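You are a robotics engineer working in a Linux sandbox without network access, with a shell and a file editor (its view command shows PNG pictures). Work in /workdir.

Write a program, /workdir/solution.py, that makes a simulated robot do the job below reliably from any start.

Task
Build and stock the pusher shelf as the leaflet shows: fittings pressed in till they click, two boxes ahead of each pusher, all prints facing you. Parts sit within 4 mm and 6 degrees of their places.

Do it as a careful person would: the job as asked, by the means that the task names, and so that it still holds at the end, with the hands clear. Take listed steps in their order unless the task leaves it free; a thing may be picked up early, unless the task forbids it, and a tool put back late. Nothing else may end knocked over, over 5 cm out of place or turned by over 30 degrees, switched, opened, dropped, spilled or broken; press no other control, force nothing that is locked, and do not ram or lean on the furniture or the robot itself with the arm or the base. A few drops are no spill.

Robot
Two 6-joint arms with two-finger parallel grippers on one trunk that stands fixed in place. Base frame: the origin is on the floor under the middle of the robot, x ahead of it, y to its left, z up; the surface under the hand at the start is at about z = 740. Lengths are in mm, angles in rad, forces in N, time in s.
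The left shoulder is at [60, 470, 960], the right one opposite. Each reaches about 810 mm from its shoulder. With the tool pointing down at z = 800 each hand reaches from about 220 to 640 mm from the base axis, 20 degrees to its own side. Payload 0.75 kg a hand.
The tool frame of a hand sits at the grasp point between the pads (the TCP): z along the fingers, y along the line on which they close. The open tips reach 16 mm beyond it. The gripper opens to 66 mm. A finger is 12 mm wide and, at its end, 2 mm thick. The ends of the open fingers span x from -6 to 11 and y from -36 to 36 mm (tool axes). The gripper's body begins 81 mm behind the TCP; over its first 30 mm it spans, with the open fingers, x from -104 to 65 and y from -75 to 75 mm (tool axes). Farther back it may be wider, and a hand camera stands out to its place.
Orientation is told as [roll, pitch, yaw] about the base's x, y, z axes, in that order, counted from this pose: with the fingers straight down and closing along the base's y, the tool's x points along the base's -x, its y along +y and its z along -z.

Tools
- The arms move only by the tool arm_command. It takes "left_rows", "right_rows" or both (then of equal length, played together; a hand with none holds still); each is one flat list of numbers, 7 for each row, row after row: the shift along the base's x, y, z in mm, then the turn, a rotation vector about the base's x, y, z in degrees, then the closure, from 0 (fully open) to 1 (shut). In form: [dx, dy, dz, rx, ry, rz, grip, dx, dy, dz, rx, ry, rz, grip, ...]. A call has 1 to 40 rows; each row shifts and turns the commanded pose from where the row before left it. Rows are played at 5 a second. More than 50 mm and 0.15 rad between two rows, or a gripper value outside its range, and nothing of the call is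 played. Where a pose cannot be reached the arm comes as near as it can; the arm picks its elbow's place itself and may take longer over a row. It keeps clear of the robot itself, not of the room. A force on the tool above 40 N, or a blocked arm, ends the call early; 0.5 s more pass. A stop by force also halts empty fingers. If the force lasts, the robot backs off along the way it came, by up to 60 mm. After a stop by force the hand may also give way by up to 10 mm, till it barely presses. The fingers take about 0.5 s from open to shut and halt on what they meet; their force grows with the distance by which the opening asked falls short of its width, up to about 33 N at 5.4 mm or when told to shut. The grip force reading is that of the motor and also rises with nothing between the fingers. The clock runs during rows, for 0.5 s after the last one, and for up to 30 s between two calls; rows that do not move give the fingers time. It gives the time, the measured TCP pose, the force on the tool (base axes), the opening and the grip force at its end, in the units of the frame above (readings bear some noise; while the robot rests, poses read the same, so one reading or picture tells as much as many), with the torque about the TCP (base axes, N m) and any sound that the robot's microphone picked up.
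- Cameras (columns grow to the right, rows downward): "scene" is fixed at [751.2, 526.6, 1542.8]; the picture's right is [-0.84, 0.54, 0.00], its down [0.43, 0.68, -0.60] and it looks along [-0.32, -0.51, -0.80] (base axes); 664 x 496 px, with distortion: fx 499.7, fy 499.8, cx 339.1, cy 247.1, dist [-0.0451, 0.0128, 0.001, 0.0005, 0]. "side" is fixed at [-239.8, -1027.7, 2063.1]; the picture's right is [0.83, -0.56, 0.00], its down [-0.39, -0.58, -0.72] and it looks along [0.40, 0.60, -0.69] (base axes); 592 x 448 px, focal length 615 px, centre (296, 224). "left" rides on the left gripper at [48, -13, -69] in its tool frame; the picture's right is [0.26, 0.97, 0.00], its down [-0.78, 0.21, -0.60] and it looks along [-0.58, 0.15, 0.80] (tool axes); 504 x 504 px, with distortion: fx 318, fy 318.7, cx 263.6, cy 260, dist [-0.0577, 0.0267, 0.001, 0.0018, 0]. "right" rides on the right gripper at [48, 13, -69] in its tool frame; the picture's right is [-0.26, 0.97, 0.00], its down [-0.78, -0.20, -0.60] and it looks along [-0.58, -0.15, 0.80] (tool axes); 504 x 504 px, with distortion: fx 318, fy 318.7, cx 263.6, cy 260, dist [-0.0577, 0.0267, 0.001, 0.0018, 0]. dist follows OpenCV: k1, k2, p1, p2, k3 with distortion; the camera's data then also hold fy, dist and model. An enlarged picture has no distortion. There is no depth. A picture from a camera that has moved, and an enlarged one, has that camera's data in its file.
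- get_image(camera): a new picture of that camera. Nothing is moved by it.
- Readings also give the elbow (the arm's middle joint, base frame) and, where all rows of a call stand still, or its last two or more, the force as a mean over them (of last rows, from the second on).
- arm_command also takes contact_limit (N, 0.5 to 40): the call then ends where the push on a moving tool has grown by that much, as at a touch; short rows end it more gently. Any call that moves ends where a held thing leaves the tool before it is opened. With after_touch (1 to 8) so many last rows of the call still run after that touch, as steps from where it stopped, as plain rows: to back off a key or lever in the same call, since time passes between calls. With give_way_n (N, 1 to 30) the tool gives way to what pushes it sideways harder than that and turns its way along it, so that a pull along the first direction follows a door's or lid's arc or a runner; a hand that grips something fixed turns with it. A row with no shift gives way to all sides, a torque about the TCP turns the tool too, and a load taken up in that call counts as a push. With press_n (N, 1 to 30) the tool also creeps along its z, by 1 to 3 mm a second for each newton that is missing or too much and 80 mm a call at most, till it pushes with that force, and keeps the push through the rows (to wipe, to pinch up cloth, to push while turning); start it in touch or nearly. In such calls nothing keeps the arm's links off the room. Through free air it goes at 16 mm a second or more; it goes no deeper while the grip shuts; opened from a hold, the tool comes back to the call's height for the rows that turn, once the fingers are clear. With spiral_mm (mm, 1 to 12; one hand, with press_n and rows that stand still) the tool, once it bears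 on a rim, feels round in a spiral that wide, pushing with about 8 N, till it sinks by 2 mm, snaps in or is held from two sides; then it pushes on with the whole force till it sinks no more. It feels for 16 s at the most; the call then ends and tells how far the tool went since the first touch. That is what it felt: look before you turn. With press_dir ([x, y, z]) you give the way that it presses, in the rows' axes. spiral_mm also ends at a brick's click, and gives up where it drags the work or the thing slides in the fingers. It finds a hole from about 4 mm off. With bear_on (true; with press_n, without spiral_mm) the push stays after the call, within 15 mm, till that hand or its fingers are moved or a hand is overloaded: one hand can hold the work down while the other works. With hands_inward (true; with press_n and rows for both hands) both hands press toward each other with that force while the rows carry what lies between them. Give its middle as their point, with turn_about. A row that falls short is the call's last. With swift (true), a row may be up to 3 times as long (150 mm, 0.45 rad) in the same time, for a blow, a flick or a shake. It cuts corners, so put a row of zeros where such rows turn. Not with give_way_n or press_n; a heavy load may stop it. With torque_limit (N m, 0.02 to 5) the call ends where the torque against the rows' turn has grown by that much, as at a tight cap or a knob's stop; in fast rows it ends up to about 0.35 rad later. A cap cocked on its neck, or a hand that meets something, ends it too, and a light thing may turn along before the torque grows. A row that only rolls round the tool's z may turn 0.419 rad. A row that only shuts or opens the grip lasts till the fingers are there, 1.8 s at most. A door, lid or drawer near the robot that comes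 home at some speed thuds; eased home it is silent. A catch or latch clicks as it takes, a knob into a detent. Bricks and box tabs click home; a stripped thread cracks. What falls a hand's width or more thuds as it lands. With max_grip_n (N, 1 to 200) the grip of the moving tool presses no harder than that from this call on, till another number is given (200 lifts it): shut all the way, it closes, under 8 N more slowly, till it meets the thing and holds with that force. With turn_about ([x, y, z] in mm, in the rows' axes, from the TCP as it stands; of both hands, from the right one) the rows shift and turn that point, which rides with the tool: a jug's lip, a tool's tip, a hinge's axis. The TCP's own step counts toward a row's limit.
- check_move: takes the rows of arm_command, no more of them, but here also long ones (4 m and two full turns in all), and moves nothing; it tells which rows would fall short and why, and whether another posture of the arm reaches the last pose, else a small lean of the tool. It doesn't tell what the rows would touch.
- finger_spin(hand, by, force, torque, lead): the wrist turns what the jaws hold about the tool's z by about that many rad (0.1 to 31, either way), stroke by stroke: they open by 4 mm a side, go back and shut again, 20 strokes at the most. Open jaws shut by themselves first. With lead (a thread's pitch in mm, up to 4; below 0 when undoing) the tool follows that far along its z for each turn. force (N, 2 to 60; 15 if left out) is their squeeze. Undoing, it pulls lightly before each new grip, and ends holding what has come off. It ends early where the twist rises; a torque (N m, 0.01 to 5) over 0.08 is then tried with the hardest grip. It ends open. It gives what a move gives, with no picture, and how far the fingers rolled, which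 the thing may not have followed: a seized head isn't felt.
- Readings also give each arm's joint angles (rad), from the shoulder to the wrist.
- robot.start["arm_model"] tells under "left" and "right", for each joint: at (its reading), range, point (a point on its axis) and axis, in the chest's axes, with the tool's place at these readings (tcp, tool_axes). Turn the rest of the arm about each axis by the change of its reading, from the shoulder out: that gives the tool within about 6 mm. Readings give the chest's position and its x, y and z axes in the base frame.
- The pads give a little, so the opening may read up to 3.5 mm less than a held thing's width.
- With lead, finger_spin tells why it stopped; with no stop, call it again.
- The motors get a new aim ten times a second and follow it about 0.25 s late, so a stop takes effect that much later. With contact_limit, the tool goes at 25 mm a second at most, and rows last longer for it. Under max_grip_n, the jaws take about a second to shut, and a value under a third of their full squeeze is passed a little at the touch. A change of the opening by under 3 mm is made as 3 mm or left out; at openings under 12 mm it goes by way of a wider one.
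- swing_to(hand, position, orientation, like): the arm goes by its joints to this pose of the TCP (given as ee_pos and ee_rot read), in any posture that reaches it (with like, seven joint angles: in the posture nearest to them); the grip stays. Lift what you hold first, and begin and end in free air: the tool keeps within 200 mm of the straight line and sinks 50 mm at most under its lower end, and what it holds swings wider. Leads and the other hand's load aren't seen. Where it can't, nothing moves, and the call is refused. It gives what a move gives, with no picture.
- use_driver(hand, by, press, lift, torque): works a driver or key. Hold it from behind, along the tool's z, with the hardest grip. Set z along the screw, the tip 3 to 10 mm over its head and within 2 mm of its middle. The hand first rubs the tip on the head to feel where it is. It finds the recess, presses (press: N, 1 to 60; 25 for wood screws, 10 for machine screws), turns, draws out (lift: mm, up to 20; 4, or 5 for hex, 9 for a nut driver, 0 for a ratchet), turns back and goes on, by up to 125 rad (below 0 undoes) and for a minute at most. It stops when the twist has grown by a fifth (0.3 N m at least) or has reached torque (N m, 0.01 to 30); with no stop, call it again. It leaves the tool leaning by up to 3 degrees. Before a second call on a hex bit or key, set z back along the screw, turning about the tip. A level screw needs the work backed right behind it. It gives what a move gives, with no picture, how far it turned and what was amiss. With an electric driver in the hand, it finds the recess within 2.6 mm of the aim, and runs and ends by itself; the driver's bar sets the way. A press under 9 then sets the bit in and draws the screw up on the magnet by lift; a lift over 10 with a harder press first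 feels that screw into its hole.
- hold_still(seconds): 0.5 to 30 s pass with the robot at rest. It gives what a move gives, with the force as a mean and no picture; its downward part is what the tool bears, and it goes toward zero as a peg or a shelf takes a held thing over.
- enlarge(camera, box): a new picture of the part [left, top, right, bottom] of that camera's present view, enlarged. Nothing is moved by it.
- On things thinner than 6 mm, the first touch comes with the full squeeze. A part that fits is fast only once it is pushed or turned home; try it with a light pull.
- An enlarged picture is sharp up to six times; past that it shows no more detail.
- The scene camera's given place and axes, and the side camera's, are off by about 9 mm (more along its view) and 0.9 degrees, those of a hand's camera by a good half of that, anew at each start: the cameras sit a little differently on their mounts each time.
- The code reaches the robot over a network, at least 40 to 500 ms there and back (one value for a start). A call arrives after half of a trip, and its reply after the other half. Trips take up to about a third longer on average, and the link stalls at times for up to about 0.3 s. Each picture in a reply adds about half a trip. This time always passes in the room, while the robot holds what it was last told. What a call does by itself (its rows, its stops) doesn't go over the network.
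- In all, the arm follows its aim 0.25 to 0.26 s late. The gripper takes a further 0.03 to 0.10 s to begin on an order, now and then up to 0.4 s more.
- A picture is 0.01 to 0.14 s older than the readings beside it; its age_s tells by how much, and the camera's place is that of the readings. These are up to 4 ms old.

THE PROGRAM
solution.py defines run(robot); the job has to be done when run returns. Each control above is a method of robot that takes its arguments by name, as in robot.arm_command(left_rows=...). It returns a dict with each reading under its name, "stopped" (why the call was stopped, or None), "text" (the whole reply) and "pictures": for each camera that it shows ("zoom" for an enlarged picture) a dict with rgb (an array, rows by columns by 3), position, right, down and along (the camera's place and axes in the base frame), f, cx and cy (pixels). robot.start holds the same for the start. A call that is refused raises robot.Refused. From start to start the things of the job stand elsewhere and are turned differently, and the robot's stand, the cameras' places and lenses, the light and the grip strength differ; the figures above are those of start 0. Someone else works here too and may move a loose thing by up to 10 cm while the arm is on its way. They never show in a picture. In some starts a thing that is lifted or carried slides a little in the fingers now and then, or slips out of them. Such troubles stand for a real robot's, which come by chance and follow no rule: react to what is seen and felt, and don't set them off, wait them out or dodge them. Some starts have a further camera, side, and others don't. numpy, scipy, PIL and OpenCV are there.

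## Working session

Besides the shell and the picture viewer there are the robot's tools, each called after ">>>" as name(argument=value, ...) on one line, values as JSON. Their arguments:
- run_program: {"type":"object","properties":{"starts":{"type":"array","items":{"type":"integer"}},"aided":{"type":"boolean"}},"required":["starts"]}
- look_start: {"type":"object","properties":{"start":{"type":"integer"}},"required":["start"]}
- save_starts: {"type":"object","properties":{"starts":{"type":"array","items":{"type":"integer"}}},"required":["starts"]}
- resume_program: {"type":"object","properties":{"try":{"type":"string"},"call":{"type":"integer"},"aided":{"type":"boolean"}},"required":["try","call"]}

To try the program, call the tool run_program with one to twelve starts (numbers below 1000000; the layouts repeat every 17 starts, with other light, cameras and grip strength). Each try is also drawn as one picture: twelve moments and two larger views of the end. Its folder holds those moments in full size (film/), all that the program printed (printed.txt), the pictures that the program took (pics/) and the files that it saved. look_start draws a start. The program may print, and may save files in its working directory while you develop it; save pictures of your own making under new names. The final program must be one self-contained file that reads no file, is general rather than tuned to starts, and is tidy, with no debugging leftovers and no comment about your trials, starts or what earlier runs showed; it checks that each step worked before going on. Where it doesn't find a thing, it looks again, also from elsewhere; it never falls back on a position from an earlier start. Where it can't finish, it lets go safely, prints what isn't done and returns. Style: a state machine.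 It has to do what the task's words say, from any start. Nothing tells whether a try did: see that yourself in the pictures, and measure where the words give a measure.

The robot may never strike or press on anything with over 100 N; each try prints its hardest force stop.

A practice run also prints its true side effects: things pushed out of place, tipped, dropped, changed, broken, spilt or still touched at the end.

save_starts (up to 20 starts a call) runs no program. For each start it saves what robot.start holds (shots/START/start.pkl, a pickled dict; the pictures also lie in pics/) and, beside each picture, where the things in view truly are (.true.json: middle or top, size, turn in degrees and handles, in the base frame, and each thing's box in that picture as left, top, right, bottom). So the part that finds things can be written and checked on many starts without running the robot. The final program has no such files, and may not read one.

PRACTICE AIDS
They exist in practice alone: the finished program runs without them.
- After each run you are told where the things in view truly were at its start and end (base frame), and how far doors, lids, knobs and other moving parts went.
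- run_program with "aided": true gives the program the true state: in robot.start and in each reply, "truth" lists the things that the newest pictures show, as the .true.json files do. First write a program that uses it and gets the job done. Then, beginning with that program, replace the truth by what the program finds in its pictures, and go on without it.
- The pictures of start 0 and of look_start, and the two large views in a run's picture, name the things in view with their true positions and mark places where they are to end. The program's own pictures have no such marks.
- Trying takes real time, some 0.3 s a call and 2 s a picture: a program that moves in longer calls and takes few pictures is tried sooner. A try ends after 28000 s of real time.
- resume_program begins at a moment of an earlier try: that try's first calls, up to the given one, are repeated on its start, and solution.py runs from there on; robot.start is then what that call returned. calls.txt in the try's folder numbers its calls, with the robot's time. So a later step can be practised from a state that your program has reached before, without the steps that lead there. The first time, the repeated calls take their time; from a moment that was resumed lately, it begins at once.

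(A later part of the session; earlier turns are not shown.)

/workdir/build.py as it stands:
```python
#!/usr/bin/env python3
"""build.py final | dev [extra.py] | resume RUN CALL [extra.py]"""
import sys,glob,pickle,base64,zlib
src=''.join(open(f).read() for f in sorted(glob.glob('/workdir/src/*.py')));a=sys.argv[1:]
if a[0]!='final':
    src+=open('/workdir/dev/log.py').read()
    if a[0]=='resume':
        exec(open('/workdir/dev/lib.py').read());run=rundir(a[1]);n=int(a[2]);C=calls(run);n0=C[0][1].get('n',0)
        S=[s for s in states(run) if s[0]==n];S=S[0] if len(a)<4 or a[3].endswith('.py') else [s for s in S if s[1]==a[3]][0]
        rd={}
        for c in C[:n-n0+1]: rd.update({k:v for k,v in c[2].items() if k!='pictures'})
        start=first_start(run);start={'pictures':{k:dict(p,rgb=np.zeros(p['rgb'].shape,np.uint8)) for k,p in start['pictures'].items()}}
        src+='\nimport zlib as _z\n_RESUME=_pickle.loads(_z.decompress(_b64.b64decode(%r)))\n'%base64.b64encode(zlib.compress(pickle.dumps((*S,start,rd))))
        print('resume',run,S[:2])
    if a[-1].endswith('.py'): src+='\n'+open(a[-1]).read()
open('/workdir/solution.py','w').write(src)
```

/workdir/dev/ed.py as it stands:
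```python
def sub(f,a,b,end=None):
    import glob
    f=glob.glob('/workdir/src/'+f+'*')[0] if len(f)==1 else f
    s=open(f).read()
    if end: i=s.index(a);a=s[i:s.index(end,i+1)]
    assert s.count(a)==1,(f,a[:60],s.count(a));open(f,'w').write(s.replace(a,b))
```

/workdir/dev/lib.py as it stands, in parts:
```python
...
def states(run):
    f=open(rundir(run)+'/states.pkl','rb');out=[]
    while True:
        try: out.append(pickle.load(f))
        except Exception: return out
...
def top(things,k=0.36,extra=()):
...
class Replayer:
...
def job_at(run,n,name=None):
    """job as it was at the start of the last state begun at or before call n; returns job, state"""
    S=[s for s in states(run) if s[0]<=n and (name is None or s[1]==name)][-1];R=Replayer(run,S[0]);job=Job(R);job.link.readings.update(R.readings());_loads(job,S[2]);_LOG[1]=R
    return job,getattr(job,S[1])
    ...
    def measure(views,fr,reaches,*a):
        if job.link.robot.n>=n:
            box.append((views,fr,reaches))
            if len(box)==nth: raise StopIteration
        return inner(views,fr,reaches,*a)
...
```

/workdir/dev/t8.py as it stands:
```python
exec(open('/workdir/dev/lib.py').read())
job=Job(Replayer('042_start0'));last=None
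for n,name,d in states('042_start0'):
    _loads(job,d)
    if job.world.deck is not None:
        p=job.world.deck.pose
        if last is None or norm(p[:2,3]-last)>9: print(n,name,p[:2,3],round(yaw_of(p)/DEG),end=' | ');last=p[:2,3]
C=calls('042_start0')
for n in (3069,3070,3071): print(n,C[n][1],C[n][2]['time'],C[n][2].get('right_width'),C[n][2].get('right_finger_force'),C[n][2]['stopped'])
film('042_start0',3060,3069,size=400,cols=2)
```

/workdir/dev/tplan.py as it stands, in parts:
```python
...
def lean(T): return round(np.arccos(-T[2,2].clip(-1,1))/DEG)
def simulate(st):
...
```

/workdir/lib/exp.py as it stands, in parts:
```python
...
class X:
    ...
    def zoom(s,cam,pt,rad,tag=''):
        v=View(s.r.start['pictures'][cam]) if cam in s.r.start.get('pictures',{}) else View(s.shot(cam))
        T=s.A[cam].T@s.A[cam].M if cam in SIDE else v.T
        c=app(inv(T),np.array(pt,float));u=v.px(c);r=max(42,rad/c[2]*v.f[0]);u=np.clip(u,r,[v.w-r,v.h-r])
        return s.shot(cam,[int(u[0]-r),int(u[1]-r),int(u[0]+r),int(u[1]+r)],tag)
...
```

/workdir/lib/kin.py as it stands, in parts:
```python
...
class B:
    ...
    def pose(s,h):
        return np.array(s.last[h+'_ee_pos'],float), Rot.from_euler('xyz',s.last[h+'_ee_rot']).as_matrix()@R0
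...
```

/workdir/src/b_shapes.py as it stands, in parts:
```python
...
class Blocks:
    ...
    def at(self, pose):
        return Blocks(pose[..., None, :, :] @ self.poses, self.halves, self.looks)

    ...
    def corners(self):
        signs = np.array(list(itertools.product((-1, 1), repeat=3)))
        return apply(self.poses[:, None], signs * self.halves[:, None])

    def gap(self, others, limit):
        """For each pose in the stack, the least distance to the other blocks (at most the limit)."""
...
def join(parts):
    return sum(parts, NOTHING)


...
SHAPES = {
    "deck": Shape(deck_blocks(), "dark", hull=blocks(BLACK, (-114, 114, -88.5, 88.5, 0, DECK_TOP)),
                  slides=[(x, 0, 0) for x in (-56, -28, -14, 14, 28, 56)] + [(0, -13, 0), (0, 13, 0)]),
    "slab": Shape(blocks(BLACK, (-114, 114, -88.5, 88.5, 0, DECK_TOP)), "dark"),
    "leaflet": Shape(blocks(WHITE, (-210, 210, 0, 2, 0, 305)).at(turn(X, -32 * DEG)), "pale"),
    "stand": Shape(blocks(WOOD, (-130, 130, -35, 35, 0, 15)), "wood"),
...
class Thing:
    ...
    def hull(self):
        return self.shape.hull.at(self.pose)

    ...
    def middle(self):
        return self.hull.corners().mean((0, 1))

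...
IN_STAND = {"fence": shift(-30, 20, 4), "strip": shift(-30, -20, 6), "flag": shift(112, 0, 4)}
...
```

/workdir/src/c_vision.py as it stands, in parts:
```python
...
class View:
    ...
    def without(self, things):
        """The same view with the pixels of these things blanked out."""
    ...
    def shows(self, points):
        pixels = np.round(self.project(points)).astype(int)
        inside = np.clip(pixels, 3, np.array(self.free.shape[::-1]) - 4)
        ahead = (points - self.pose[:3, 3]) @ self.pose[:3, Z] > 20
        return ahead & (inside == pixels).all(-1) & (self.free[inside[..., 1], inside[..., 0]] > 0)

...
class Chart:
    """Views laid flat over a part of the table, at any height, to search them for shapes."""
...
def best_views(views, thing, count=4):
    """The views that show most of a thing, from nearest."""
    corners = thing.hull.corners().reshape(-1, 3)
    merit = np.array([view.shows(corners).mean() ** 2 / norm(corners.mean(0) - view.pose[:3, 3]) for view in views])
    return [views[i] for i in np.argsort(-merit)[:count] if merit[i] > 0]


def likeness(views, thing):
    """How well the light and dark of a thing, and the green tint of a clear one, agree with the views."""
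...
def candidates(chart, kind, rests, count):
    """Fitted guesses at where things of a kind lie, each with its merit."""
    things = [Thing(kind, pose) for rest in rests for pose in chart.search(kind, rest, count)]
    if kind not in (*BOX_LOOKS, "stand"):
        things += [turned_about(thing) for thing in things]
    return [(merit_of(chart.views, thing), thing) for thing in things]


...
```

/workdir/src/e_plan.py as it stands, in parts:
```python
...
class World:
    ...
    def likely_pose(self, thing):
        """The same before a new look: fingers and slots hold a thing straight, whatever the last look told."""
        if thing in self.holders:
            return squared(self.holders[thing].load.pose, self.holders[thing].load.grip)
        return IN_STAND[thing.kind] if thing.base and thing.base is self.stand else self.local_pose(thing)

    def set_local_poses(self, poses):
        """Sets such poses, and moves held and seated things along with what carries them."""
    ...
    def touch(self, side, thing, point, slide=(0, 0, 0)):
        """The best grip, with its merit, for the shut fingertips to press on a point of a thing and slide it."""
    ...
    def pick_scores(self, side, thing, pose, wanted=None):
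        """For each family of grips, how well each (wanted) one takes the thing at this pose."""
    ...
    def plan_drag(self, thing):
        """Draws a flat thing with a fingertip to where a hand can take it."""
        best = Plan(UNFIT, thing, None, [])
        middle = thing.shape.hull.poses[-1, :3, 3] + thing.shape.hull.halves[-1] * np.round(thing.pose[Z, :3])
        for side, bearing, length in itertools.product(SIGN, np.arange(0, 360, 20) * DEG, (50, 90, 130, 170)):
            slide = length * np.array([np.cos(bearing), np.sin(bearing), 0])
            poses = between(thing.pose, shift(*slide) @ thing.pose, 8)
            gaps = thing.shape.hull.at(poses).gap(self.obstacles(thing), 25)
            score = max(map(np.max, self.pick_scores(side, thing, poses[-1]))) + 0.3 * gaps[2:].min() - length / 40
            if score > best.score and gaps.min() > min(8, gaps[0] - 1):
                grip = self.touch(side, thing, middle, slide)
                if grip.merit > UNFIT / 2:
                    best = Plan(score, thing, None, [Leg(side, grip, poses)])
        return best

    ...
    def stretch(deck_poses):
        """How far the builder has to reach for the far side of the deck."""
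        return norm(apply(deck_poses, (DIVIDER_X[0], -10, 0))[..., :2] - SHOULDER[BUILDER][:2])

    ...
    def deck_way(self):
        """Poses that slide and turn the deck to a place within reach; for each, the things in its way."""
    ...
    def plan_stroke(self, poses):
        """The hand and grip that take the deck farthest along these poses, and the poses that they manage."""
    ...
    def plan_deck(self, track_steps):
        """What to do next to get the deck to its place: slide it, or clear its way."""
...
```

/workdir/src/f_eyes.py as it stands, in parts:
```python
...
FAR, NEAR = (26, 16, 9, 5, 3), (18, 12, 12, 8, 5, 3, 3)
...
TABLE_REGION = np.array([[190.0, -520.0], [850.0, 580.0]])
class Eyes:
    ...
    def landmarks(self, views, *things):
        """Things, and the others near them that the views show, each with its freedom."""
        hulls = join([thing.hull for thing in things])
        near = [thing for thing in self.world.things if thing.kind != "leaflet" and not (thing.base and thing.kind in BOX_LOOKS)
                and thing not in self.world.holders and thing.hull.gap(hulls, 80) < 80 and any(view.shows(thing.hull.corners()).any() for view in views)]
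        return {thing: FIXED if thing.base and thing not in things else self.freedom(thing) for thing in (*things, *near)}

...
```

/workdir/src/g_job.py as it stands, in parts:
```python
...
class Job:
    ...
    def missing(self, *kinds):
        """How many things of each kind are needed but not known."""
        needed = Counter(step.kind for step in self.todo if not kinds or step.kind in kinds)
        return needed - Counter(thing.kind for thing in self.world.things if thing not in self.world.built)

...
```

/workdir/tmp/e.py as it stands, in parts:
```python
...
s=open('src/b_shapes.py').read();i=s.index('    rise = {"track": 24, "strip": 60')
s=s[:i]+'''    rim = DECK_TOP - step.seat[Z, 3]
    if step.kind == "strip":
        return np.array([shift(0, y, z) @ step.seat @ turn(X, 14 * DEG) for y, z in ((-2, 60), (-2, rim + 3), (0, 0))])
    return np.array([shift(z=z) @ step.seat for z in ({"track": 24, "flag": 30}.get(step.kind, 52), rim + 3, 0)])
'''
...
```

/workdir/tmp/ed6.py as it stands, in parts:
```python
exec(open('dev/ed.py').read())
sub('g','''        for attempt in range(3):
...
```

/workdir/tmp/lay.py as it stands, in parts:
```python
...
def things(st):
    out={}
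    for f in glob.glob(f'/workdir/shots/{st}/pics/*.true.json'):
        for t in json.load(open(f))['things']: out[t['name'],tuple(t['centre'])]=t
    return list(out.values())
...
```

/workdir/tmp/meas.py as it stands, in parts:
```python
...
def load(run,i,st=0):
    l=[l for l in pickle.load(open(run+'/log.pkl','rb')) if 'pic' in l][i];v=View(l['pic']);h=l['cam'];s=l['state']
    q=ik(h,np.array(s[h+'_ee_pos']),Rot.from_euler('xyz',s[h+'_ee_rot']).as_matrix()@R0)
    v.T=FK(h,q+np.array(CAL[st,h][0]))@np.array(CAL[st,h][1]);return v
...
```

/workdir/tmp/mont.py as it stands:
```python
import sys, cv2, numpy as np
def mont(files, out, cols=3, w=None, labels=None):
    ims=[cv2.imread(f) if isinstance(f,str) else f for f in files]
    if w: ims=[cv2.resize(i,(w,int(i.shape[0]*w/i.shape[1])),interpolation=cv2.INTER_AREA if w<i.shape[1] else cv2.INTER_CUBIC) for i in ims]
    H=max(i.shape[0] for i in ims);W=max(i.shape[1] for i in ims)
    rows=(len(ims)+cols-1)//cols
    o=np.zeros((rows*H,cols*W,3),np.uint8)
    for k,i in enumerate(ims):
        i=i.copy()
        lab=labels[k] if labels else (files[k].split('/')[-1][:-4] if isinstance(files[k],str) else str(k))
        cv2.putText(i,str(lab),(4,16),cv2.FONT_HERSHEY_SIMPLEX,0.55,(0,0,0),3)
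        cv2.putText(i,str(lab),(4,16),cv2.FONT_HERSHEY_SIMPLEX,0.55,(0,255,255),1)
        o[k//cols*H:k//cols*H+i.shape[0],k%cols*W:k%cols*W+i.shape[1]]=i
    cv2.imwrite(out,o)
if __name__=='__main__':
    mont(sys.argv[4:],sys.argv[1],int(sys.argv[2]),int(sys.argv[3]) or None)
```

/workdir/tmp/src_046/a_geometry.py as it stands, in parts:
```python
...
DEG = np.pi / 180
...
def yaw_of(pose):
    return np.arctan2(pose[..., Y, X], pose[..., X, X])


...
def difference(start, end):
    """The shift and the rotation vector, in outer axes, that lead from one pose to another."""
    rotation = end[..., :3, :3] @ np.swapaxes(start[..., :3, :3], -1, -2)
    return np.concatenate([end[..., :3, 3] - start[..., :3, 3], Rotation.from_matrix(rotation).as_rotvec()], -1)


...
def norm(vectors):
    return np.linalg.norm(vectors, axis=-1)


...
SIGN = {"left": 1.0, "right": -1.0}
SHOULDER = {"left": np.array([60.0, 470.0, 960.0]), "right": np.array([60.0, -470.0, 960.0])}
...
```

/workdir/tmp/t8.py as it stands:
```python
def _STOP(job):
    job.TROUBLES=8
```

```bash
cd /workdir; cat > tmp/q1.py <<'EOF'
exec(open('/workdir/dev/lib.py').read())
job,st=job_at('046_start31',310,'choose');w=job.world
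for t in w.things:
    if t.base is w.stand and t.base: print(t.kind,difference(IN_STAND[t.kind],t.seat)*[1,1,1,57,57,57])
    if t.kind in IN_STAND: print(t.kind,t.base and t.base.kind)
print('deck',w.deck.pose[:2,3],yaw_of(w.deck.pose)/DEG,w.stretch(w.deck.pose),w.deck.hull.gap(w.stand.hull,30))
for fix in (0,1):
    if fix: w.set_local_poses({t:w.likely_pose(t) for t in w.things if t.base})
    poses,bl=w.deck_way();print(len(poses),[[t.kind for t in b] for b in bl],poses[-1][:2,3],yaw_of(poses[-1])/DEG)
    p=w.plan_stroke(poses);print(p and p.score); p=w.plan_deck([s for s in job.todo if s.kind=='track']);print(p and (p.thing.kind,p.score))
cv2.imwrite('tmp/a.png',top(w.things,0.6,[w.deck.shape.hull.at(poses[-1])]))
EOF
export OMP_NUM_THREADS=1 OPENBLAS_NUM_THREADS=1; python3 tmp/q1.py
```

```text
strip [-1.3 -0.2 -1.5  1.9  0.   0.2]
strip stand
flag [ 1.6  1.  -0.6  1.3 -0.2  0.2]
flag stand
fence None
deck [532.2 -97.2] -90.46102005801619 660.5220839787027 30.0
4 [[], [], [], ['fence']] [ 524. -120.] -89.99999999999999
19.704296352240792
None
4 [[], [], [], ['fence']] [ 524. -120.] -89.99999999999999
18.55812668827359
None
```

View /workdir/tmp/a.png

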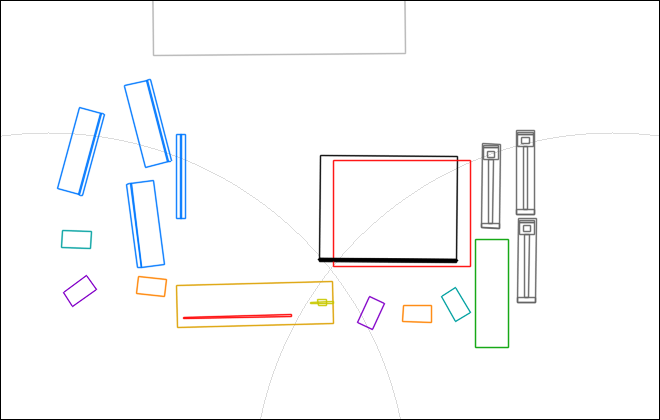

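```bash
cd /workdir; cat > tmp/q2.py <<'EOF'
exec(open('/workdir/dev/lib.py').read())
np.set_printoptions(precision=2)
for run in sys.argv[1:]:
  for s in [s for s in states(run) if s[1]=='search'][:3]:
    job,st=job_at(run,s[0],'search');w=job.world;e=job.eyes
    for a in job.arms.values(): a.burden=np.zeros(6)
    def audit(views):
        out=[]
        for thing in w.loose:
            shown=[view for view in best_views(views, thing) if view.shows(thing.hull.corners()).mean() > 0.7]
            if len(shown)>1:
                sh=e.measure(shown, e.landmarks(shown, thing), NEAR)[thing];lk=likeness(shown,thing)
                out.append('%s%s %.2f*%.2f=%.2f'%(thing.kind[:3],'S'*bool(thing.base),sh,0.5+lk,sh*(0.5+lk)))
        print(run,s[0],len(views),'; '.join(out))
        chart=Chart([v.without(w.things) for v in views],*(job.focus+[[-230],[230]] if len(views)<4 else TABLE_REGION));known=join([o.hull for o in w.things if o.kind!='leaflet']);out=[]
        for kind in ('fence','strip','flag','track','divider','teal'):
            g=[(m,t) for m,t in candidates(chart,kind,SHAPES[kind].rests,4) if t.hull.gap(known,5)>-3]
            if g: m,t=max(g,key=lambda g:g[0]);out.append('%s %.2f lk%.2f %s'%(kind,m,likeness(best_views(chart.views,t),t),t.middle.round()))
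        print('    phantoms',job.missing(),'; '.join(out))
        raise StopIteration
    e.audit=audit
    try: st()
    except StopIteration as x: 
        if str(x): print(run,s[0],x)
EOF
export OMP_NUM_THREADS=1 OPENBLAS_NUM_THREADS=1; (python3 tmp/q2.py 046_start31 046_start17 046_start19 > tmp/o1.txt 2>&1 &  python3 tmp/q2.py 046_start26 046_start27 046_start32 > tmp/o2.txt 2>&1; wait); cat tmp/o1.txt tmp/o2.txt
```

```text
046_start31 64 14 tea 0.75*1.03=0.77; ora 0.66*0.97=0.64; pur 0.74*0.95=0.71; pur 0.69*1.09=0.75; ora 0.59*0.89=0.53; fenS 0.39*0.73=0.28; strS 0.65*1.07=0.70; flaS 0.54*0.94=0.51; div 0.56*1.64=0.92; tra 0.58*1.05=0.61; tra 0.65*1.20=0.78; div 0.54*1.61=0.87; tea 0.59*0.90=0.53; tra 0.62*1.19=0.74
    phantoms Counter({'divider': 2}) fence 0.50 lk0.60 [ 390. -268.  742.]; strip 0.33 lk0.15 [302. -15. 758.]; track 0.22 lk0.37 [ 495. -282.  755.]; divider 1.10 lk1.16 [674. 299. 746.]
046_start31 184 2 
    phantoms Counter() fence 0.19 lk0.37 [761. -71. 742.]; strip 0.31 lk0.60 [766. -28. 758.]; track 0.23 lk0.38 [782. -29. 755.]; divider 0.53 lk0.62 [795. -60. 754.]
046_start31 213 3 div 0.65*1.70=1.10
    phantoms Counter() fence 0.03 lk-0.25 [413.  -1. 768.]; strip 0.10 lk0.20 [515. 124. 758.]; track 0.04 lk0.14 [494. 119. 755.]; divider 0.11 lk0.30 [509. 137. 746.]
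046_start17 169 3 pur 0.68*0.83=0.56; tea 0.64*0.82=0.52; div 0.77*1.77=1.36
    phantoms Counter({'track': 1}) fence 0.39 lk0.43 [ 693. -390.  768.]; strip 0.34 lk0.34 [ 688. -382.  758.]; track 0.70 lk0.60 [ 523. -326.  756.]; divider 0.22 lk0.35 [ 539. -334.  754.]
046_start17 481 3 div 0.65*1.55=1.01
    phantoms Counter({'divider': 1}) fence 0.24 lk0.43 [576. 202. 742.]; strip 0.23 lk0.44 [573. 187. 758.]; track 0.28 lk0.36 [797.  83. 755.]; divider 1.19 lk1.30 [565. 187. 746.]
046_start17 500 3 div 0.67*1.59=1.07
    phantoms Counter({'divider': 1}) fence 0.27 lk0.31 [679.  25. 768.]; strip 0.41 lk0.51 [698.   8. 758.]; track 0.49 lk0.49 [714.   1. 755.]; divider 1.10 lk1.20 [563. 187. 746.]
046_start19 76 3 tea 0.80*1.00=0.80; tea 0.69*0.93=0.64; div 0.70*1.44=1.01; div 0.67*1.56=1.05; tra 0.61*1.22=0.74
    phantoms Counter({'track': 1}) fence 0.30 lk0.15 [ 541. -246.  768.]; strip 0.42 lk0.62 [ 468. -419.  758.]; track 0.80 lk0.72 [ 526. -239.  756.]; divider 0.16 lk0.13 [ 625. -424.  746.]
046_start19 143 3 div 0.68*1.74=1.18; div 0.69*1.63=1.13
    phantoms Counter() fence 0.04 lk-0.26 [ 606. -181.  768.]; strip 0.41 lk0.71 [712. -58. 758.]; track 0.26 lk0.61 [728. -30. 755.]; divider 0.48 lk1.09 [732. -13. 746.]
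046_start19 189 3 fenS 0.57*0.82=0.47; flaS 0.51*0.97=0.49; div 0.70*1.75=1.23; div 0.71*1.66=1.17
    phantoms Counter() fence 0.21 lk0.07 [729.  14. 768.]; strip 0.46 lk0.48 [742. -71. 742.]; track 0.32 lk0.37 [ 734. -120.  756.]; divider 0.67 lk0.99 [729. -89. 754.]; teal 0.24 lk0.11 [ 745. -117.  754.]
046_start26 469 3 
    phantoms Counter({'divider': 1}) fence 0.30 lk0.38 [652. 239. 742.]; strip 0.20 lk0.12 [686. 256. 742.]; track 0.44 lk0.52 [853. 268. 756.]; divider 1.10 lk1.13 [669. 243. 746.]
046_start26 547 3 
    phantoms Counter({'divider': 1}) fence 0.32 lk0.46 [706. 406. 742.]; strip 0.34 lk0.43 [658. 388. 758.]; track 0.26 lk0.30 [681. 412. 755.]; divider 1.16 lk1.12 [679. 396. 746.]
046_start26 567 3 
    phantoms Counter({'divider': 1}) fence 0.23 lk0.44 [855. 309. 742.]; strip 0.58 lk0.53 [858. 263. 742.]; track 0.28 lk0.48 [822. 268. 756.]; divider 1.18 lk1.12 [671. 404. 746.]
046_start27 150 3 div 0.71*1.62=1.15
    phantoms Counter() fence 0.35 lk0.40 [ 608. -209.  742.]; strip 0.29 lk0.18 [ 624. -189.  742.]; track 0.25 lk0.10 [ 658. -160.  755.]; divider 0.73 lk0.92 [ 622. -177.  746.]
046_start27 185 3 ora 0.71*0.92=0.65
    phantoms Counter() fence 0.25 lk0.53 [712. -45. 742.]; strip 0.31 lk0.43 [715. -28. 758.]; track 0.25 lk0.38 [734. -59. 755.]; divider 0.41 lk0.76 [724. -25. 746.]; teal 0.11 lk0.07 [743. -65. 764.]
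046_start27 216 3 div 0.67*1.47=0.98; div 0.55*1.38=0.75
    phantoms Counter() fence 0.27 lk0.16 [ 678. -114.  768.]; strip 0.15 lk0.30 [ 693. -116.  742.]; track 0.09 lk0.26 [ 677. -107.  755.]; divider 0.38 lk0.67 [ 687. -100.  746.]
```

```bash
cd /workdir; export OMP_NUM_THREADS=1 OPENBLAS_NUM_THREADS=1; sed -i 's/TROUBLES=8/TROUBLES=12/' tmp/t8.py; python3 -m pyflakes src/*.py 2>/dev/null | head -3; timeout 500 python3 dev/tplan.py "range(2)" 2>&1 | tail -8 | cut -c1-400; ./build.py dev tmp/t8.py; python3 -c "
import solution"; cp -r src tmp/src_047
```

```text
0 3s tr>r27 te>r34 DECKr41:0(476,-75,-90) tr33/0t0 tr28/0t5 tr18/15t20 di>l17 di29/15 diH12/30 diH15/23 FAIL divider 4
1 7s tr>r20 or>r30 tr>r23 te>r34 tr>r28 DECKl41:15(501,24,-88) DECKr41:23(500,-105,-90) tr32/0t0 tr26/8t5 trp15/8t15 di>l19 di33/0 diH14/23 diH17/15 DRAGl35 diH18/8 fe17/15 te30/8 te>l26 te30/8 pu34/0 pu>l30 pu34/0 or34/0 or>l27 or34/0 st16/30t50 fl24/0t0
```

```bash
cd /workdir; export OMP_NUM_THREADS=1 OPENBLAS_NUM_THREADS=1; cat dev/tplan.py; (timeout 560 python3 dev/tplan.py "range(0,17,2)" > tmp/o1.txt 2>&1 & timeout 560 python3 dev/tplan.py "range(1,17,2)" > tmp/o2.txt 2>&1; wait); cat tmp/o1.txt tmp/o2.txt | cut -c1-330
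```

```text
exec(open('/workdir/dev/lib.py').read())
class DArm:
    def __init__(s,side): s.side=side;s.load=None;s.joints=HOME[side];s.width=66;s.mount=Arm(Link(FakeRobot(first_start("042_start2"))),side).mount
    blocks=Arm.blocks
def world(st):
    w=World({s:DArm(s) for s in SIGN});T=[t for t in map(true_thing,truths(st))]
    f=[t for t in T if t.kind=='fence'][0];w.stand=Thing('stand',f.pose@invert(IN_STAND['fence']));w.deck=[t for t in T if t.kind=='deck'][0]
    T+=[w.stand,Thing('flag',w.stand.pose@IN_STAND['flag'])]
    c=np.concatenate([t.hull.corners().reshape(-1,3) for t in T])[:,:2];w.bounds=np.array([c.min(0)-[0,15],c.max(0)])
    T.append(Thing('leaflet',on_table(max(w.stand.pose[0,3]+35+330,w.deck.hull.corners()[...,0].max()+60),w.deck.pose[1,3],-np.pi/2)));w.things=T
    for t in T:
        if t.kind in IN_STAND: t.put_on(w.stand,IN_STAND[t.kind])
    for k in BOX_LOOKS:
        if sum(t.kind==k for t in T)<2: print('missing',k)
    return w
def lean(T): return round(np.arccos(-T[2,2].clip(-1,1))/DEG)
def simulate(st):
    w=world(st);todo=list(STEPS);out=[];t0=time.time()
    for it in range(45):
        if not todo: break
        steps=[s for s in todo if s.stage==todo[0].stage];things=[t for t in w.loose if t.kind==steps[0].kind]
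        if not things: todo=todo[len(steps):];continue
        try: p=w.plan_part(steps,things) if w.deck_is_placed else w.plan_deck([s for s in todo if s.kind=='track'])
        except Trouble as e: out.append(str(e));break
        if not p: out.append('FAIL '+(steps[0].name if w.deck_is_placed else 'deck'));break
        L=p.legs
        if p.thing is w.deck:
            out.append('DECK%s(%d,%d,%d)'%(L[0].side[0]+'%d:%d'%(L[0].grip.width,lean(L[0].grip.pose)),*L[0].target[-1][:2,3],yaw_of(L[0].target[-1])/DEG));w.deck.pose=L[0].target[-1];w.set_local_poses({})
        elif L[0].grip.width==0: out.append('DRAG%s%d'%(L[0].side[0],lean(p.thing.pose@L[0].grip.pose)));p.thing.pose=L[0].target[-1]
        elif p.step is None: out.append('%s>%s%d'%(p.thing.kind[:2],L[0].side[0],p.score));p.thing.pose=L[0].target;p.thing.moves+=1
        else:
            out.append('%s%s%d/%d'%(p.thing.kind[:2],'H'*(len(L)-1)+('p' if p.thing.kind=='track' and L[-1].grip.width<9 else ''),p.score,lean(w.deck.pose@L[-1].target@L[-1].grip.pose)))
            for o in w.built:
                if o.kind==p.thing.kind and o.kind in BOX_LOOKS: o.put_on(w.deck,shift(y=28)@o.seat)
            p.thing.put_on(w.deck,L[-1].target);todo.remove(p.step)
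            if p.thing.kind in('track','strip','flag'):
                g=w.touch(BUILDER,p.thing,(0,0,9.4 if p.thing.kind=='track' else 36 if p.thing.kind=='strip' else 86));out[-1]+='t%d'%lean(p.thing.pose@g.pose) if g.merit>-500 else 'NOTOUCH'
    print(st,'%.0fs'%(time.time()-t0),*out,flush=True)
    return w,todo
if __name__=='__main__':
    import multiprocessing as mp
    def f(st): return top(simulate(st)[0].things)
    S=list(eval(sys.argv[1]));mont(mp.Pool(2).map(f,S,1),'/workdir/tmp/a.png',4,labels=list(map(str,S)))
0 8s tr>r27 te>r34 DECKr41:0(476,-75,-90) tr33/0t0 tr28/0t5 tr18/15t20 di>l17 di29/15 diH12/30 diH15/23 FAIL divider 4
2 13s tr>r34 tr>r12 DECKr41:8(564,-88,-164) DECKr41:8(564,-88,-155) DECKr36:15(524,-120,-90) tr32/0t0 tr26/0t5 trp15/8t20 di>l19 di34/0 diH14/23 di>l22 di31/8 di>l15 di27/15 fe34/0 te29/8 te>l16 te28/15 pu34/0 pu>l30 pu34/0 or34/0 or>l30 or34/0 st32/0t50 fl26/0t0
4 12s tr>r34 tr>r28 DECKr41:15(560,-165,-89) tr31/0t10 tr28/8t10 tr23/15t20 di>l20 di32/0 diH15/23 di>l23 di31/8 DRAGl15 diH9/15 fe32/0 te29/8 te>l25 te29/8 pu34/0 pu>l30 pu34/0 or34/0 or>l30 or34/0 st32/0NOTOUCH fl26/0t0
6 12s tr>r26 tr>r32 tr>r34 DECKr36:15(548,-150,-90) tr31/0t10 tr28/8t5 tr18/15t20 di>l20 di33/0 di>l20 di31/8 diH14/30 diH10/23 fe24/23 te29/8 te>l24 te28/15 pu34/0 pu>l26 pu30/8 or34/0 or>l26 or30/8 st26/15t50 fl26/0t0
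8 27s tr>r23 tr>r28 or>r34 te>r34 tr>r18 DECKl9:15(590,32,-3) DECKl9:30(596,-12,-3) DECKl9:23(600,-46,-3) DECKr25:15(620,-195,-80) DECKr41:15(596,-210,-90) tr29/0t10 tr21/15t20 trp18/0t10 diH14/30 diH18/23 di>l24 di31/8 diH15/15 fe20/15 te26/8 te>l24 te28/15 pu34/0 pu30/8 or34/0 or>l30 or34/0 st23/23t50 fl26/0t0
10 23s tr>r20 pu>r34 tr>r32 DECKl41:38(512,-60,3) DECKr41:15(488,-90,-90) tr33/0t0 tr29/0t5 tr18/15t20 diH14/23 diH17/15 diH19/0 DRAGl20 diH19/0 fe33/0 te30/8 te>l22 te26/15 pu34/0 pu>l20 pu24/23 or34/0 or>l20 or24/15 st32/0NOTOUCH fl26/0t0
12 13s tr>r30 tr>r34 DECKr41:30(536,-45,-175) DECKr41:15(536,-45,-156) DECKl41:38(536,-45,-108) DECKr41:15(500,-105,-90) tr33/0t0 tr29/0t5 trp14/0t15 diH14/23 diH18/23 diH16/8 diH13/15 fe22/23 te30/8 te>l20 te24/23 pu34/0 pu>l21 pu25/15 or34/0 or>l23 or34/0 st24/15t50 fl26/0t0
16 6s tr>r27 tr>r27 DECKr41:15(488,-90,-89) tr32/0t0 tr25/0t5 tr>r19 tr23/15t20 di>l18 di34/0 di>l18 di32/8 diH14/23 diH17/15 fe28/15 te30/8 te>l20 te24/23 pu34/0 pu>l20 pu24/23 or34/0 or>l20 or24/23 st28/8t50 fl26/0t0
14 26s tr>r21 tr>r27 te>r34 tr>r25 DECKl41:30(599,34,-146) DECKl41:45(598,-10,-146) DECKl41:45(597,-44,-146) DECKr9:23(596,-90,-127) DECKr36:8(548,-150,-90) tr31/0t10 tr27/0t5 tr>r9 tr23/15t20 di>l20 di32/8 diH15/23 diH14/15 diH16/8 fe15/23 te29/8 te>l20 te25/8 pu34/0 pu>l25 pu34/0 or34/0 or>l26 or34/0 st17/30t50 fl24/15t0
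3 14s tr>r33 DECKl41:30(527,8,-90) DECKr41:23(488,-90,-90) tr33/0t0 tr29/0t5 tr19/15t20 di>l18 di28/15 diH14/23 diH16/15 diH20/0 fe29/15 te>l26 te30/8 te>r26 te30/8 pu34/0 pu>l30 pu34/0 or34/0 or>l30 or34/0 st30/8NOTOUCH fl26/0t0
1 17s tr>r20 or>r30 tr>r23 te>r34 tr>r28 DECKl41:15(501,24,-88) DECKr41:23(500,-105,-90) tr32/0t0 tr26/8t5 trp15/8t15 di>l19 di33/0 diH14/23 diH17/15 DRAGl35 diH18/8 fe17/15 te30/8 te>l26 te30/8 pu34/0 pu>l30 pu34/0 or34/0 or>l27 or34/0 st16/30t50 fl24/0t0
5 14s tr>r18 tr>r30 pu>r34 tr>r29 DECKl41:23(582,20,-88) DECKl41:45(580,-14,-88) DECKr36:15(572,-180,-90) tr31/0t10 tr27/8t10 tr19/15t20 diH15/23 diH18/23 diH14/15 diH18/8 fe15/23 te28/8 te>l25 te29/8 pu34/0 pu>l10 pu34/0 or34/0 or>l30 or34/0 st16/23t50 fl23/0t0
7 20s tr>r34 tr>r26 pu>r34 DECKl41:0(488,60,-85) DECKl41:30(440,-45,-90) tr33/0t0 tr29/0t10 trp8/0t15 diH10/38 diH16/15 diH19/0 diH17/0 fe28/15 te28/8 te>l24 te28/8 pu34/0 pu>l24 pu34/0 or34/0 or>l24 or34/0 st27/15NOTOUCH fl26/0t0
9 9s tr>r16 tr>r17 tr>r33 DECKl41:38(560,28,-90) DECKr36:38(582,-183,-90) tr30/0t10 tr25/8t10 tr16/15t20 diH15/23 diH18/23 diH14/15 DRAGl20 diH18/8 fe18/15 te28/15 te>l24 te28/15 pu33/0 pu>l29 pu33/0 or34/0 or25/23 st21/23t50 fl25/0t0
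13 11s te>r34 tr>r24 DECKr36:8(476,-75,-90) tr32/0t0 tr26/8t5 trp15/8t20 di>l17 di29/8 di>l17 di32/8 diH8/30 diH11/23 fe31/8 te29/8 te>l19 te23/23 pu34/0 pu>l20 pu24/23 or34/0 or>l18 or22/23 st31/8NOTOUCH fl26/0t0
11 14s tr>r34 tr>r33 DECKl41:30(536,-15,-90) DECKr41:15(500,-105,-90) tr33/0t0 tr29/0t5 tr21/8t15 diH14/23 di>l23 di31/0 diH17/15 diH14/15 fe27/15 te28/15 te>l26 te30/8 pu34/0 pu>l30 pu34/0 or34/0 or>l30 or34/0 st27/8t50 fl26/0t0
15 11s pu>r34 tr>r17 tr>r18 tr>r32 DECKl41:30(545,15,-94) DECKr36:15(536,-135,-90) tr31/0t0 tr27/0t5 trp12/0t15 diH14/23 di>l23 di30/8 diH18/23 di>l25 di29/15 fe24/23 te29/8 te>l22 te26/15 pu34/0 pu>l20 pu24/23 or34/0 or>l18 or22/23 st25/15t50 fl26/0t0
```

```bash
cd /workdir; export OMP_NUM_THREADS=1 OPENBLAS_NUM_THREADS=1; cat > tmp/q4.py <<'EOF'
__name__='x'
exec(open('/workdir/dev/tplan.py').read())
w,todo=simulate(0)
th=[t for t in w.loose if t.kind=='divider'][0];print(th.middle,yaw_of(th.pose)/DEG,[round(max(map(np.max,w.pick_scores(s,th,th.pose)))) for s in SIGN])
mid=th.shape.hull.poses[-1, :3, 3] + th.shape.hull.halves[-1] * np.round(th.pose[Z, :3])
print(w.touch('left',th,mid).merit, w.plan_drag(th).score, norm(th.middle[:2]-SHOULDER['left'][:2]))
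cv2.imwrite('tmp/a.png',top(w.things,0.6))
EOF
python3 tmp/q4.py
```

```text
0 3s tr>r27 te>r34 DECKr41:0(476,-75,-90) tr33/0t0 tr28/0t5 tr18/15t20 di>l17 di29/15 diH12/30 diH15/23 FAIL divider 4
[620.6  57.4 746.2] 177.0 [-1000, -1000]
1.1915543449380488 -994.0434149637288 696.0467529767603
```

View /workdir/tmp/a.png

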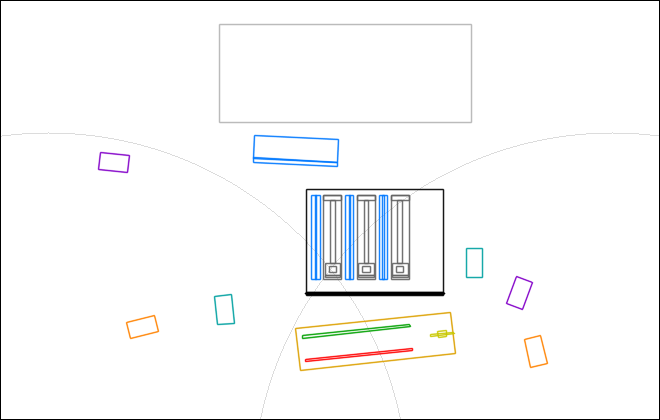

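```bash
cd /workdir; export OMP_NUM_THREADS=1 OPENBLAS_NUM_THREADS=1; python3 - <<'EOF'
exec(open('dev/ed.py').read())
sub('e','(50, 90, 130, 170)','(50, 90, 130, 170, 220, 280)')
EOF
python3 tmp/q4.py 2>&1 | head -1; cat > tmp/q5.py <<'EOF'
__name__='x'
exec(open('/workdir/dev/tplan.py').read())
for st in (3,4,7):
    w,todo=simulate(st)
    th=[t for t in w.things if t.kind=='strip'][0];fl=[t for t in w.things if t.kind=='flag'][0];w.things.remove(fl)
    for x in (0,-30,30,-60,60): 
        for z in (36,):
            g=w.touch('right',th,(x,0,z));print(x,round(g.merit),lean(th.pose@g.pose),end=' | ')
    print()
EOF
python3 tmp/q5.py | cut -c1-200; python3 dev/brief.py 046_start32 940 1100 1 | cut -c1-700
```

```text
0 6s tr>r27 te>r34 DECKr41:0(476,-75,-90) tr33/0t0 tr28/0t5 tr18/15t20 di>l17 di29/15 diH12/30 diH15/23 DRAGl40 diH19/0 fe34/0 te29/8 te>l23 te27/15 pu34/0 pu>l23 pu27/15 or34/0 or>l23 or27/15 st32/0t50 fl26/0t0
3 6s tr>r33 DECKl41:30(527,8,-90) DECKr41:23(488,-90,-90) tr33/0t0 tr29/0t5 tr19/15t20 di>l18 di28/15 diH14/23 diH16/15 diH20/0 fe29/15 te>l26 te30/8 te>r26 te30/8 pu34/0 pu>l30 pu34/0 or34/0 or>l30 o
0 -2 50 | -30 -3 50 | 30 -2 50 | -60 -4 50 | 60 -1 50 | 
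4 5s tr>r34 tr>r28 DECKr41:15(560,-165,-89) tr31/0t10 tr28/8t10 tr23/15t20 di>l20 di32/0 diH15/23 di>l23 di31/8 DRAGl15 diH9/15 fe32/0 te29/8 te>l25 te29/8 pu34/0 pu>l30 pu34/0 or34/0 or>l30 or34/0 st
0 -2 50 | -30 -3 50 | 30 -2 50 | -60 -2 50 | 60 -1 50 | 
7 8s tr>r34 tr>r26 pu>r34 DECKl41:0(488,60,-85) DECKl41:30(440,-45,-90) tr33/0t0 tr29/0t10 trp8/0t15 diH10/38 diH16/15 diH19/0 diH17/0 fe28/15 te28/8 te>l24 te28/8 pu34/0 pu>l24 pu34/0 or34/0 or>l24 o
0 -5 50 | -30 -991 30 | 30 -5 50 | -60 -992 20 | 60 -5 50 | 

 943:press_home h0 P11@103.2
 950:check S[1 0.5 0.6 0.7 -0.4 0.1]
[953 t=2084] reach strip price strip score 26 [(right, 3, 15)] h1 h3
 965:pick 966 take width 1.9 tip [351.2 82.9 773.7]
 967:insert S[-1.6 -3.9 145.6 12.8 0.5 0.7]
 971:fit_in h6 S[-1.5 -3.1 16.1 14.7 0.1 -1.4] h3 S[0.4 -3 11.8 15.6 -0.9 -1.3] h1 S[0.1 -0.8 14 13.3 0.3 1.5] h1 P11@34.7 S[-1.1 0.3 4.3 12.4 0.2 -0.1]
 999:check S[-1.2 -0.1 2 5.7 0.1 0.2]
 1002:press_home h0 P7@44.3 P13@44.1
 1011:check S[0 0.9 1.1 4.7 -0.1 -0.1]
[1014 t=2209] reach flag flag score 27 [(right, 10, 0)] h0 h0
 1022:pick 1023 take width 9.0 tip [366.6 -56.4 760.8]
 1024:insert S[0.7 0.8 108.4 -2.1 0.1 -0.3]
 1028:fit_in h0 S[0 0.5 13.6 0.6 -0.1 -0.3] P19@29.5 P23@29.4 P25@29.3 S[0.8 0 8.2 0.4 -1 -0.4] SNAP P6@21.7 P10@21.7 P12@21.6 P17@21.6 P20@21.5 P21@21.5 P28@21.3
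 1050:park
 1052:report
END 1052 2310.6
```

```bash
cd /workdir; ls start0 start0/pics shots/0 shots/0/pics runs/046_start32/film; python3 -c "
import json;d=json.load(open('shots/0/pics/000_scene.true.json'));print(d.keys());[print(t) for t in d['things'] if 'strip' in t['name'] or 'fence' in t['name']]"; tail -3 runs/046_start32/calls.txt
```

```text
runs/046_start32/film:
00_0s.png
01_51s.png
02_124s.png
03_210s.png
04_330s.png
05_511s.png
06_791s.png
07_979s.png
08_1211s.png
09_1503s.png
10_1951s.png
11_2311s.png

shots/0:
pics
start.pkl

shots/0/pics:
000_left.json
000_left.png
000_left.true.json
000_right.json
000_right.png
000_right.true.json
000_scene.json
000_scene.png
000_scene.true.json
000_side.json
000_side.png
000_side.true.json

start0:
pics

start0/pics:
000_left.json
000_left.png
000_right.json
000_right.png
000_scene.json
000_scene.png
000_side.json
000_side.png
dict_keys(['time_s', 'things'])
{'name': 'price strip', 'centre': [288.0, -48.0, 764.0], 'size': [180.0, 3.0, 36.0], 'yaw': -84.0, 'tilt': 0, 'foot_top_z': [746.0, 782.0], 'box': [343, 166, 400, 224]}
{'name': 'front fence', 'centre': [328.0, -44.0, 771.0], 'size': [180.0, 4.0, 55.0], 'yaw': -84.0, 'tilt': 0, 'foot_top_z': [744.0, 799.0], 'box': [328, 169, 386, 233]}
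1050 2301.2 s arm_command
1051 2306.5 s arm_command
1052 2310.6 s arm_command
```

View /workdir/runs/046_start32/film.png

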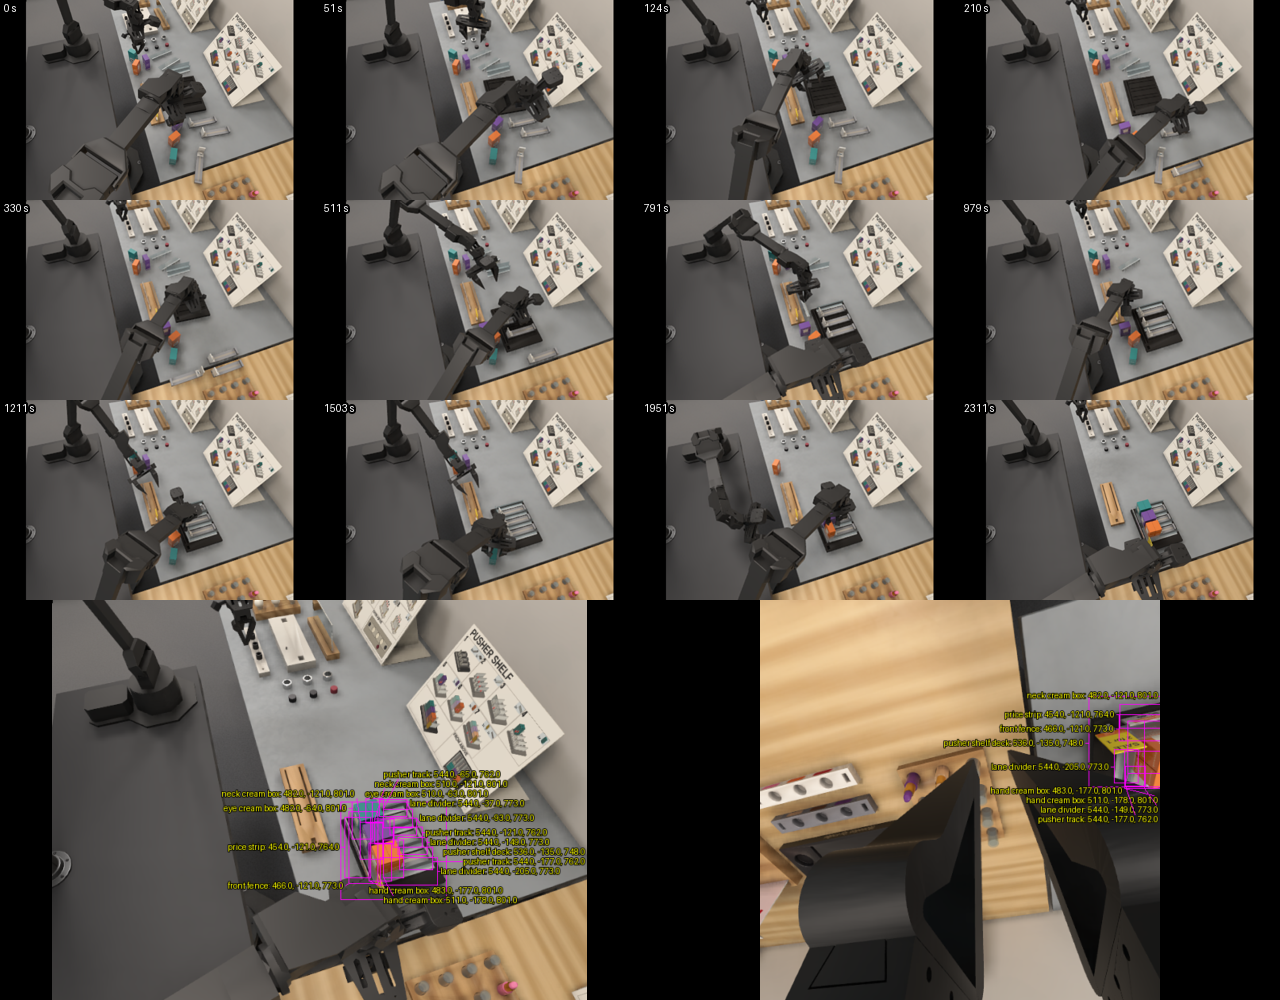

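```bash
cd /workdir; ls runs | head -30; for r in runs/00[1-4]*; do echo $r; ls $r/pics | head -12 | tr '\n' ' '; echo; done; ls tmp/*.png | head -40
```

```text
002_start0
003_start0
004_start0
005_start0
005_start10
005_start13
005_start2
006_start13
007_start13
008_start13
009_start13
010_start0
011_start0
012_start0
013_start13
014_start13
015_start0
016_start0
017_start0
018_start0
019_start0
020_start0
021_start0
022_start2
023_start0
024_start0
025_start0
026_start0
027_start0
028_start0
runs/002_start0
000_left.json 000_left.png 000_right.json 000_right.png 000_scene.json 000_scene.png 000_side.json 000_side.png 001_zoom.json 001_zoom.png 002_zoom.json 002_zoom.png 
runs/003_start0
000_left.json 000_left.png 000_right.json 000_right.png 000_scene.json 000_scene.png 000_side.json 000_side.png 003_right.json 003_right.png 004_zoom.json 004_zoom.png 
runs/004_start0
000_left.json 000_left.png 000_right.json 000_right.png 000_scene.json 000_scene.png 000_side.json 000_side.png 003_right.json 003_right.png 004_zoom.json 004_zoom.png 
tmp/a.png
tmp/b.png
tmp/c.png
tmp/d.png
```

```bash
cd /workdir; python3 - <<'EOF'
import cv2,glob,numpy as np
F=sorted(glob.glob('runs/003_start0/pics/*zoom.png'))+sorted(glob.glob('runs/002_start0/pics/*zoom.png'))
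print(F)
ims=[cv2.resize(cv2.imread(f),(400,400)) for f in F[:8]]
ims+=[ims[0]*0]*(8-len(ims))
cv2.imwrite('tmp/a.png',np.vstack([np.hstack(ims[:4]),np.hstack(ims[4:])]))
EOF
```

```text
['runs/003_start0/pics/004_zoom.png', 'runs/003_start0/pics/005_zoom.png', 'runs/003_start0/pics/006_zoom.png', 'runs/003_start0/pics/008_zoom.png', 'runs/002_start0/pics/001_zoom.png', 'runs/002_start0/pics/002_zoom.png', 'runs/002_start0/pics/003_zoom.png', 'runs/002_start0/pics/004_zoom.png', 'runs/002_start0/pics/005_zoom.png', 'runs/002_start0/pics/006_zoom.png', 'runs/002_start0/pics/007_zoom.png', 'runs/002_start0/pics/008_zoom.png']
```

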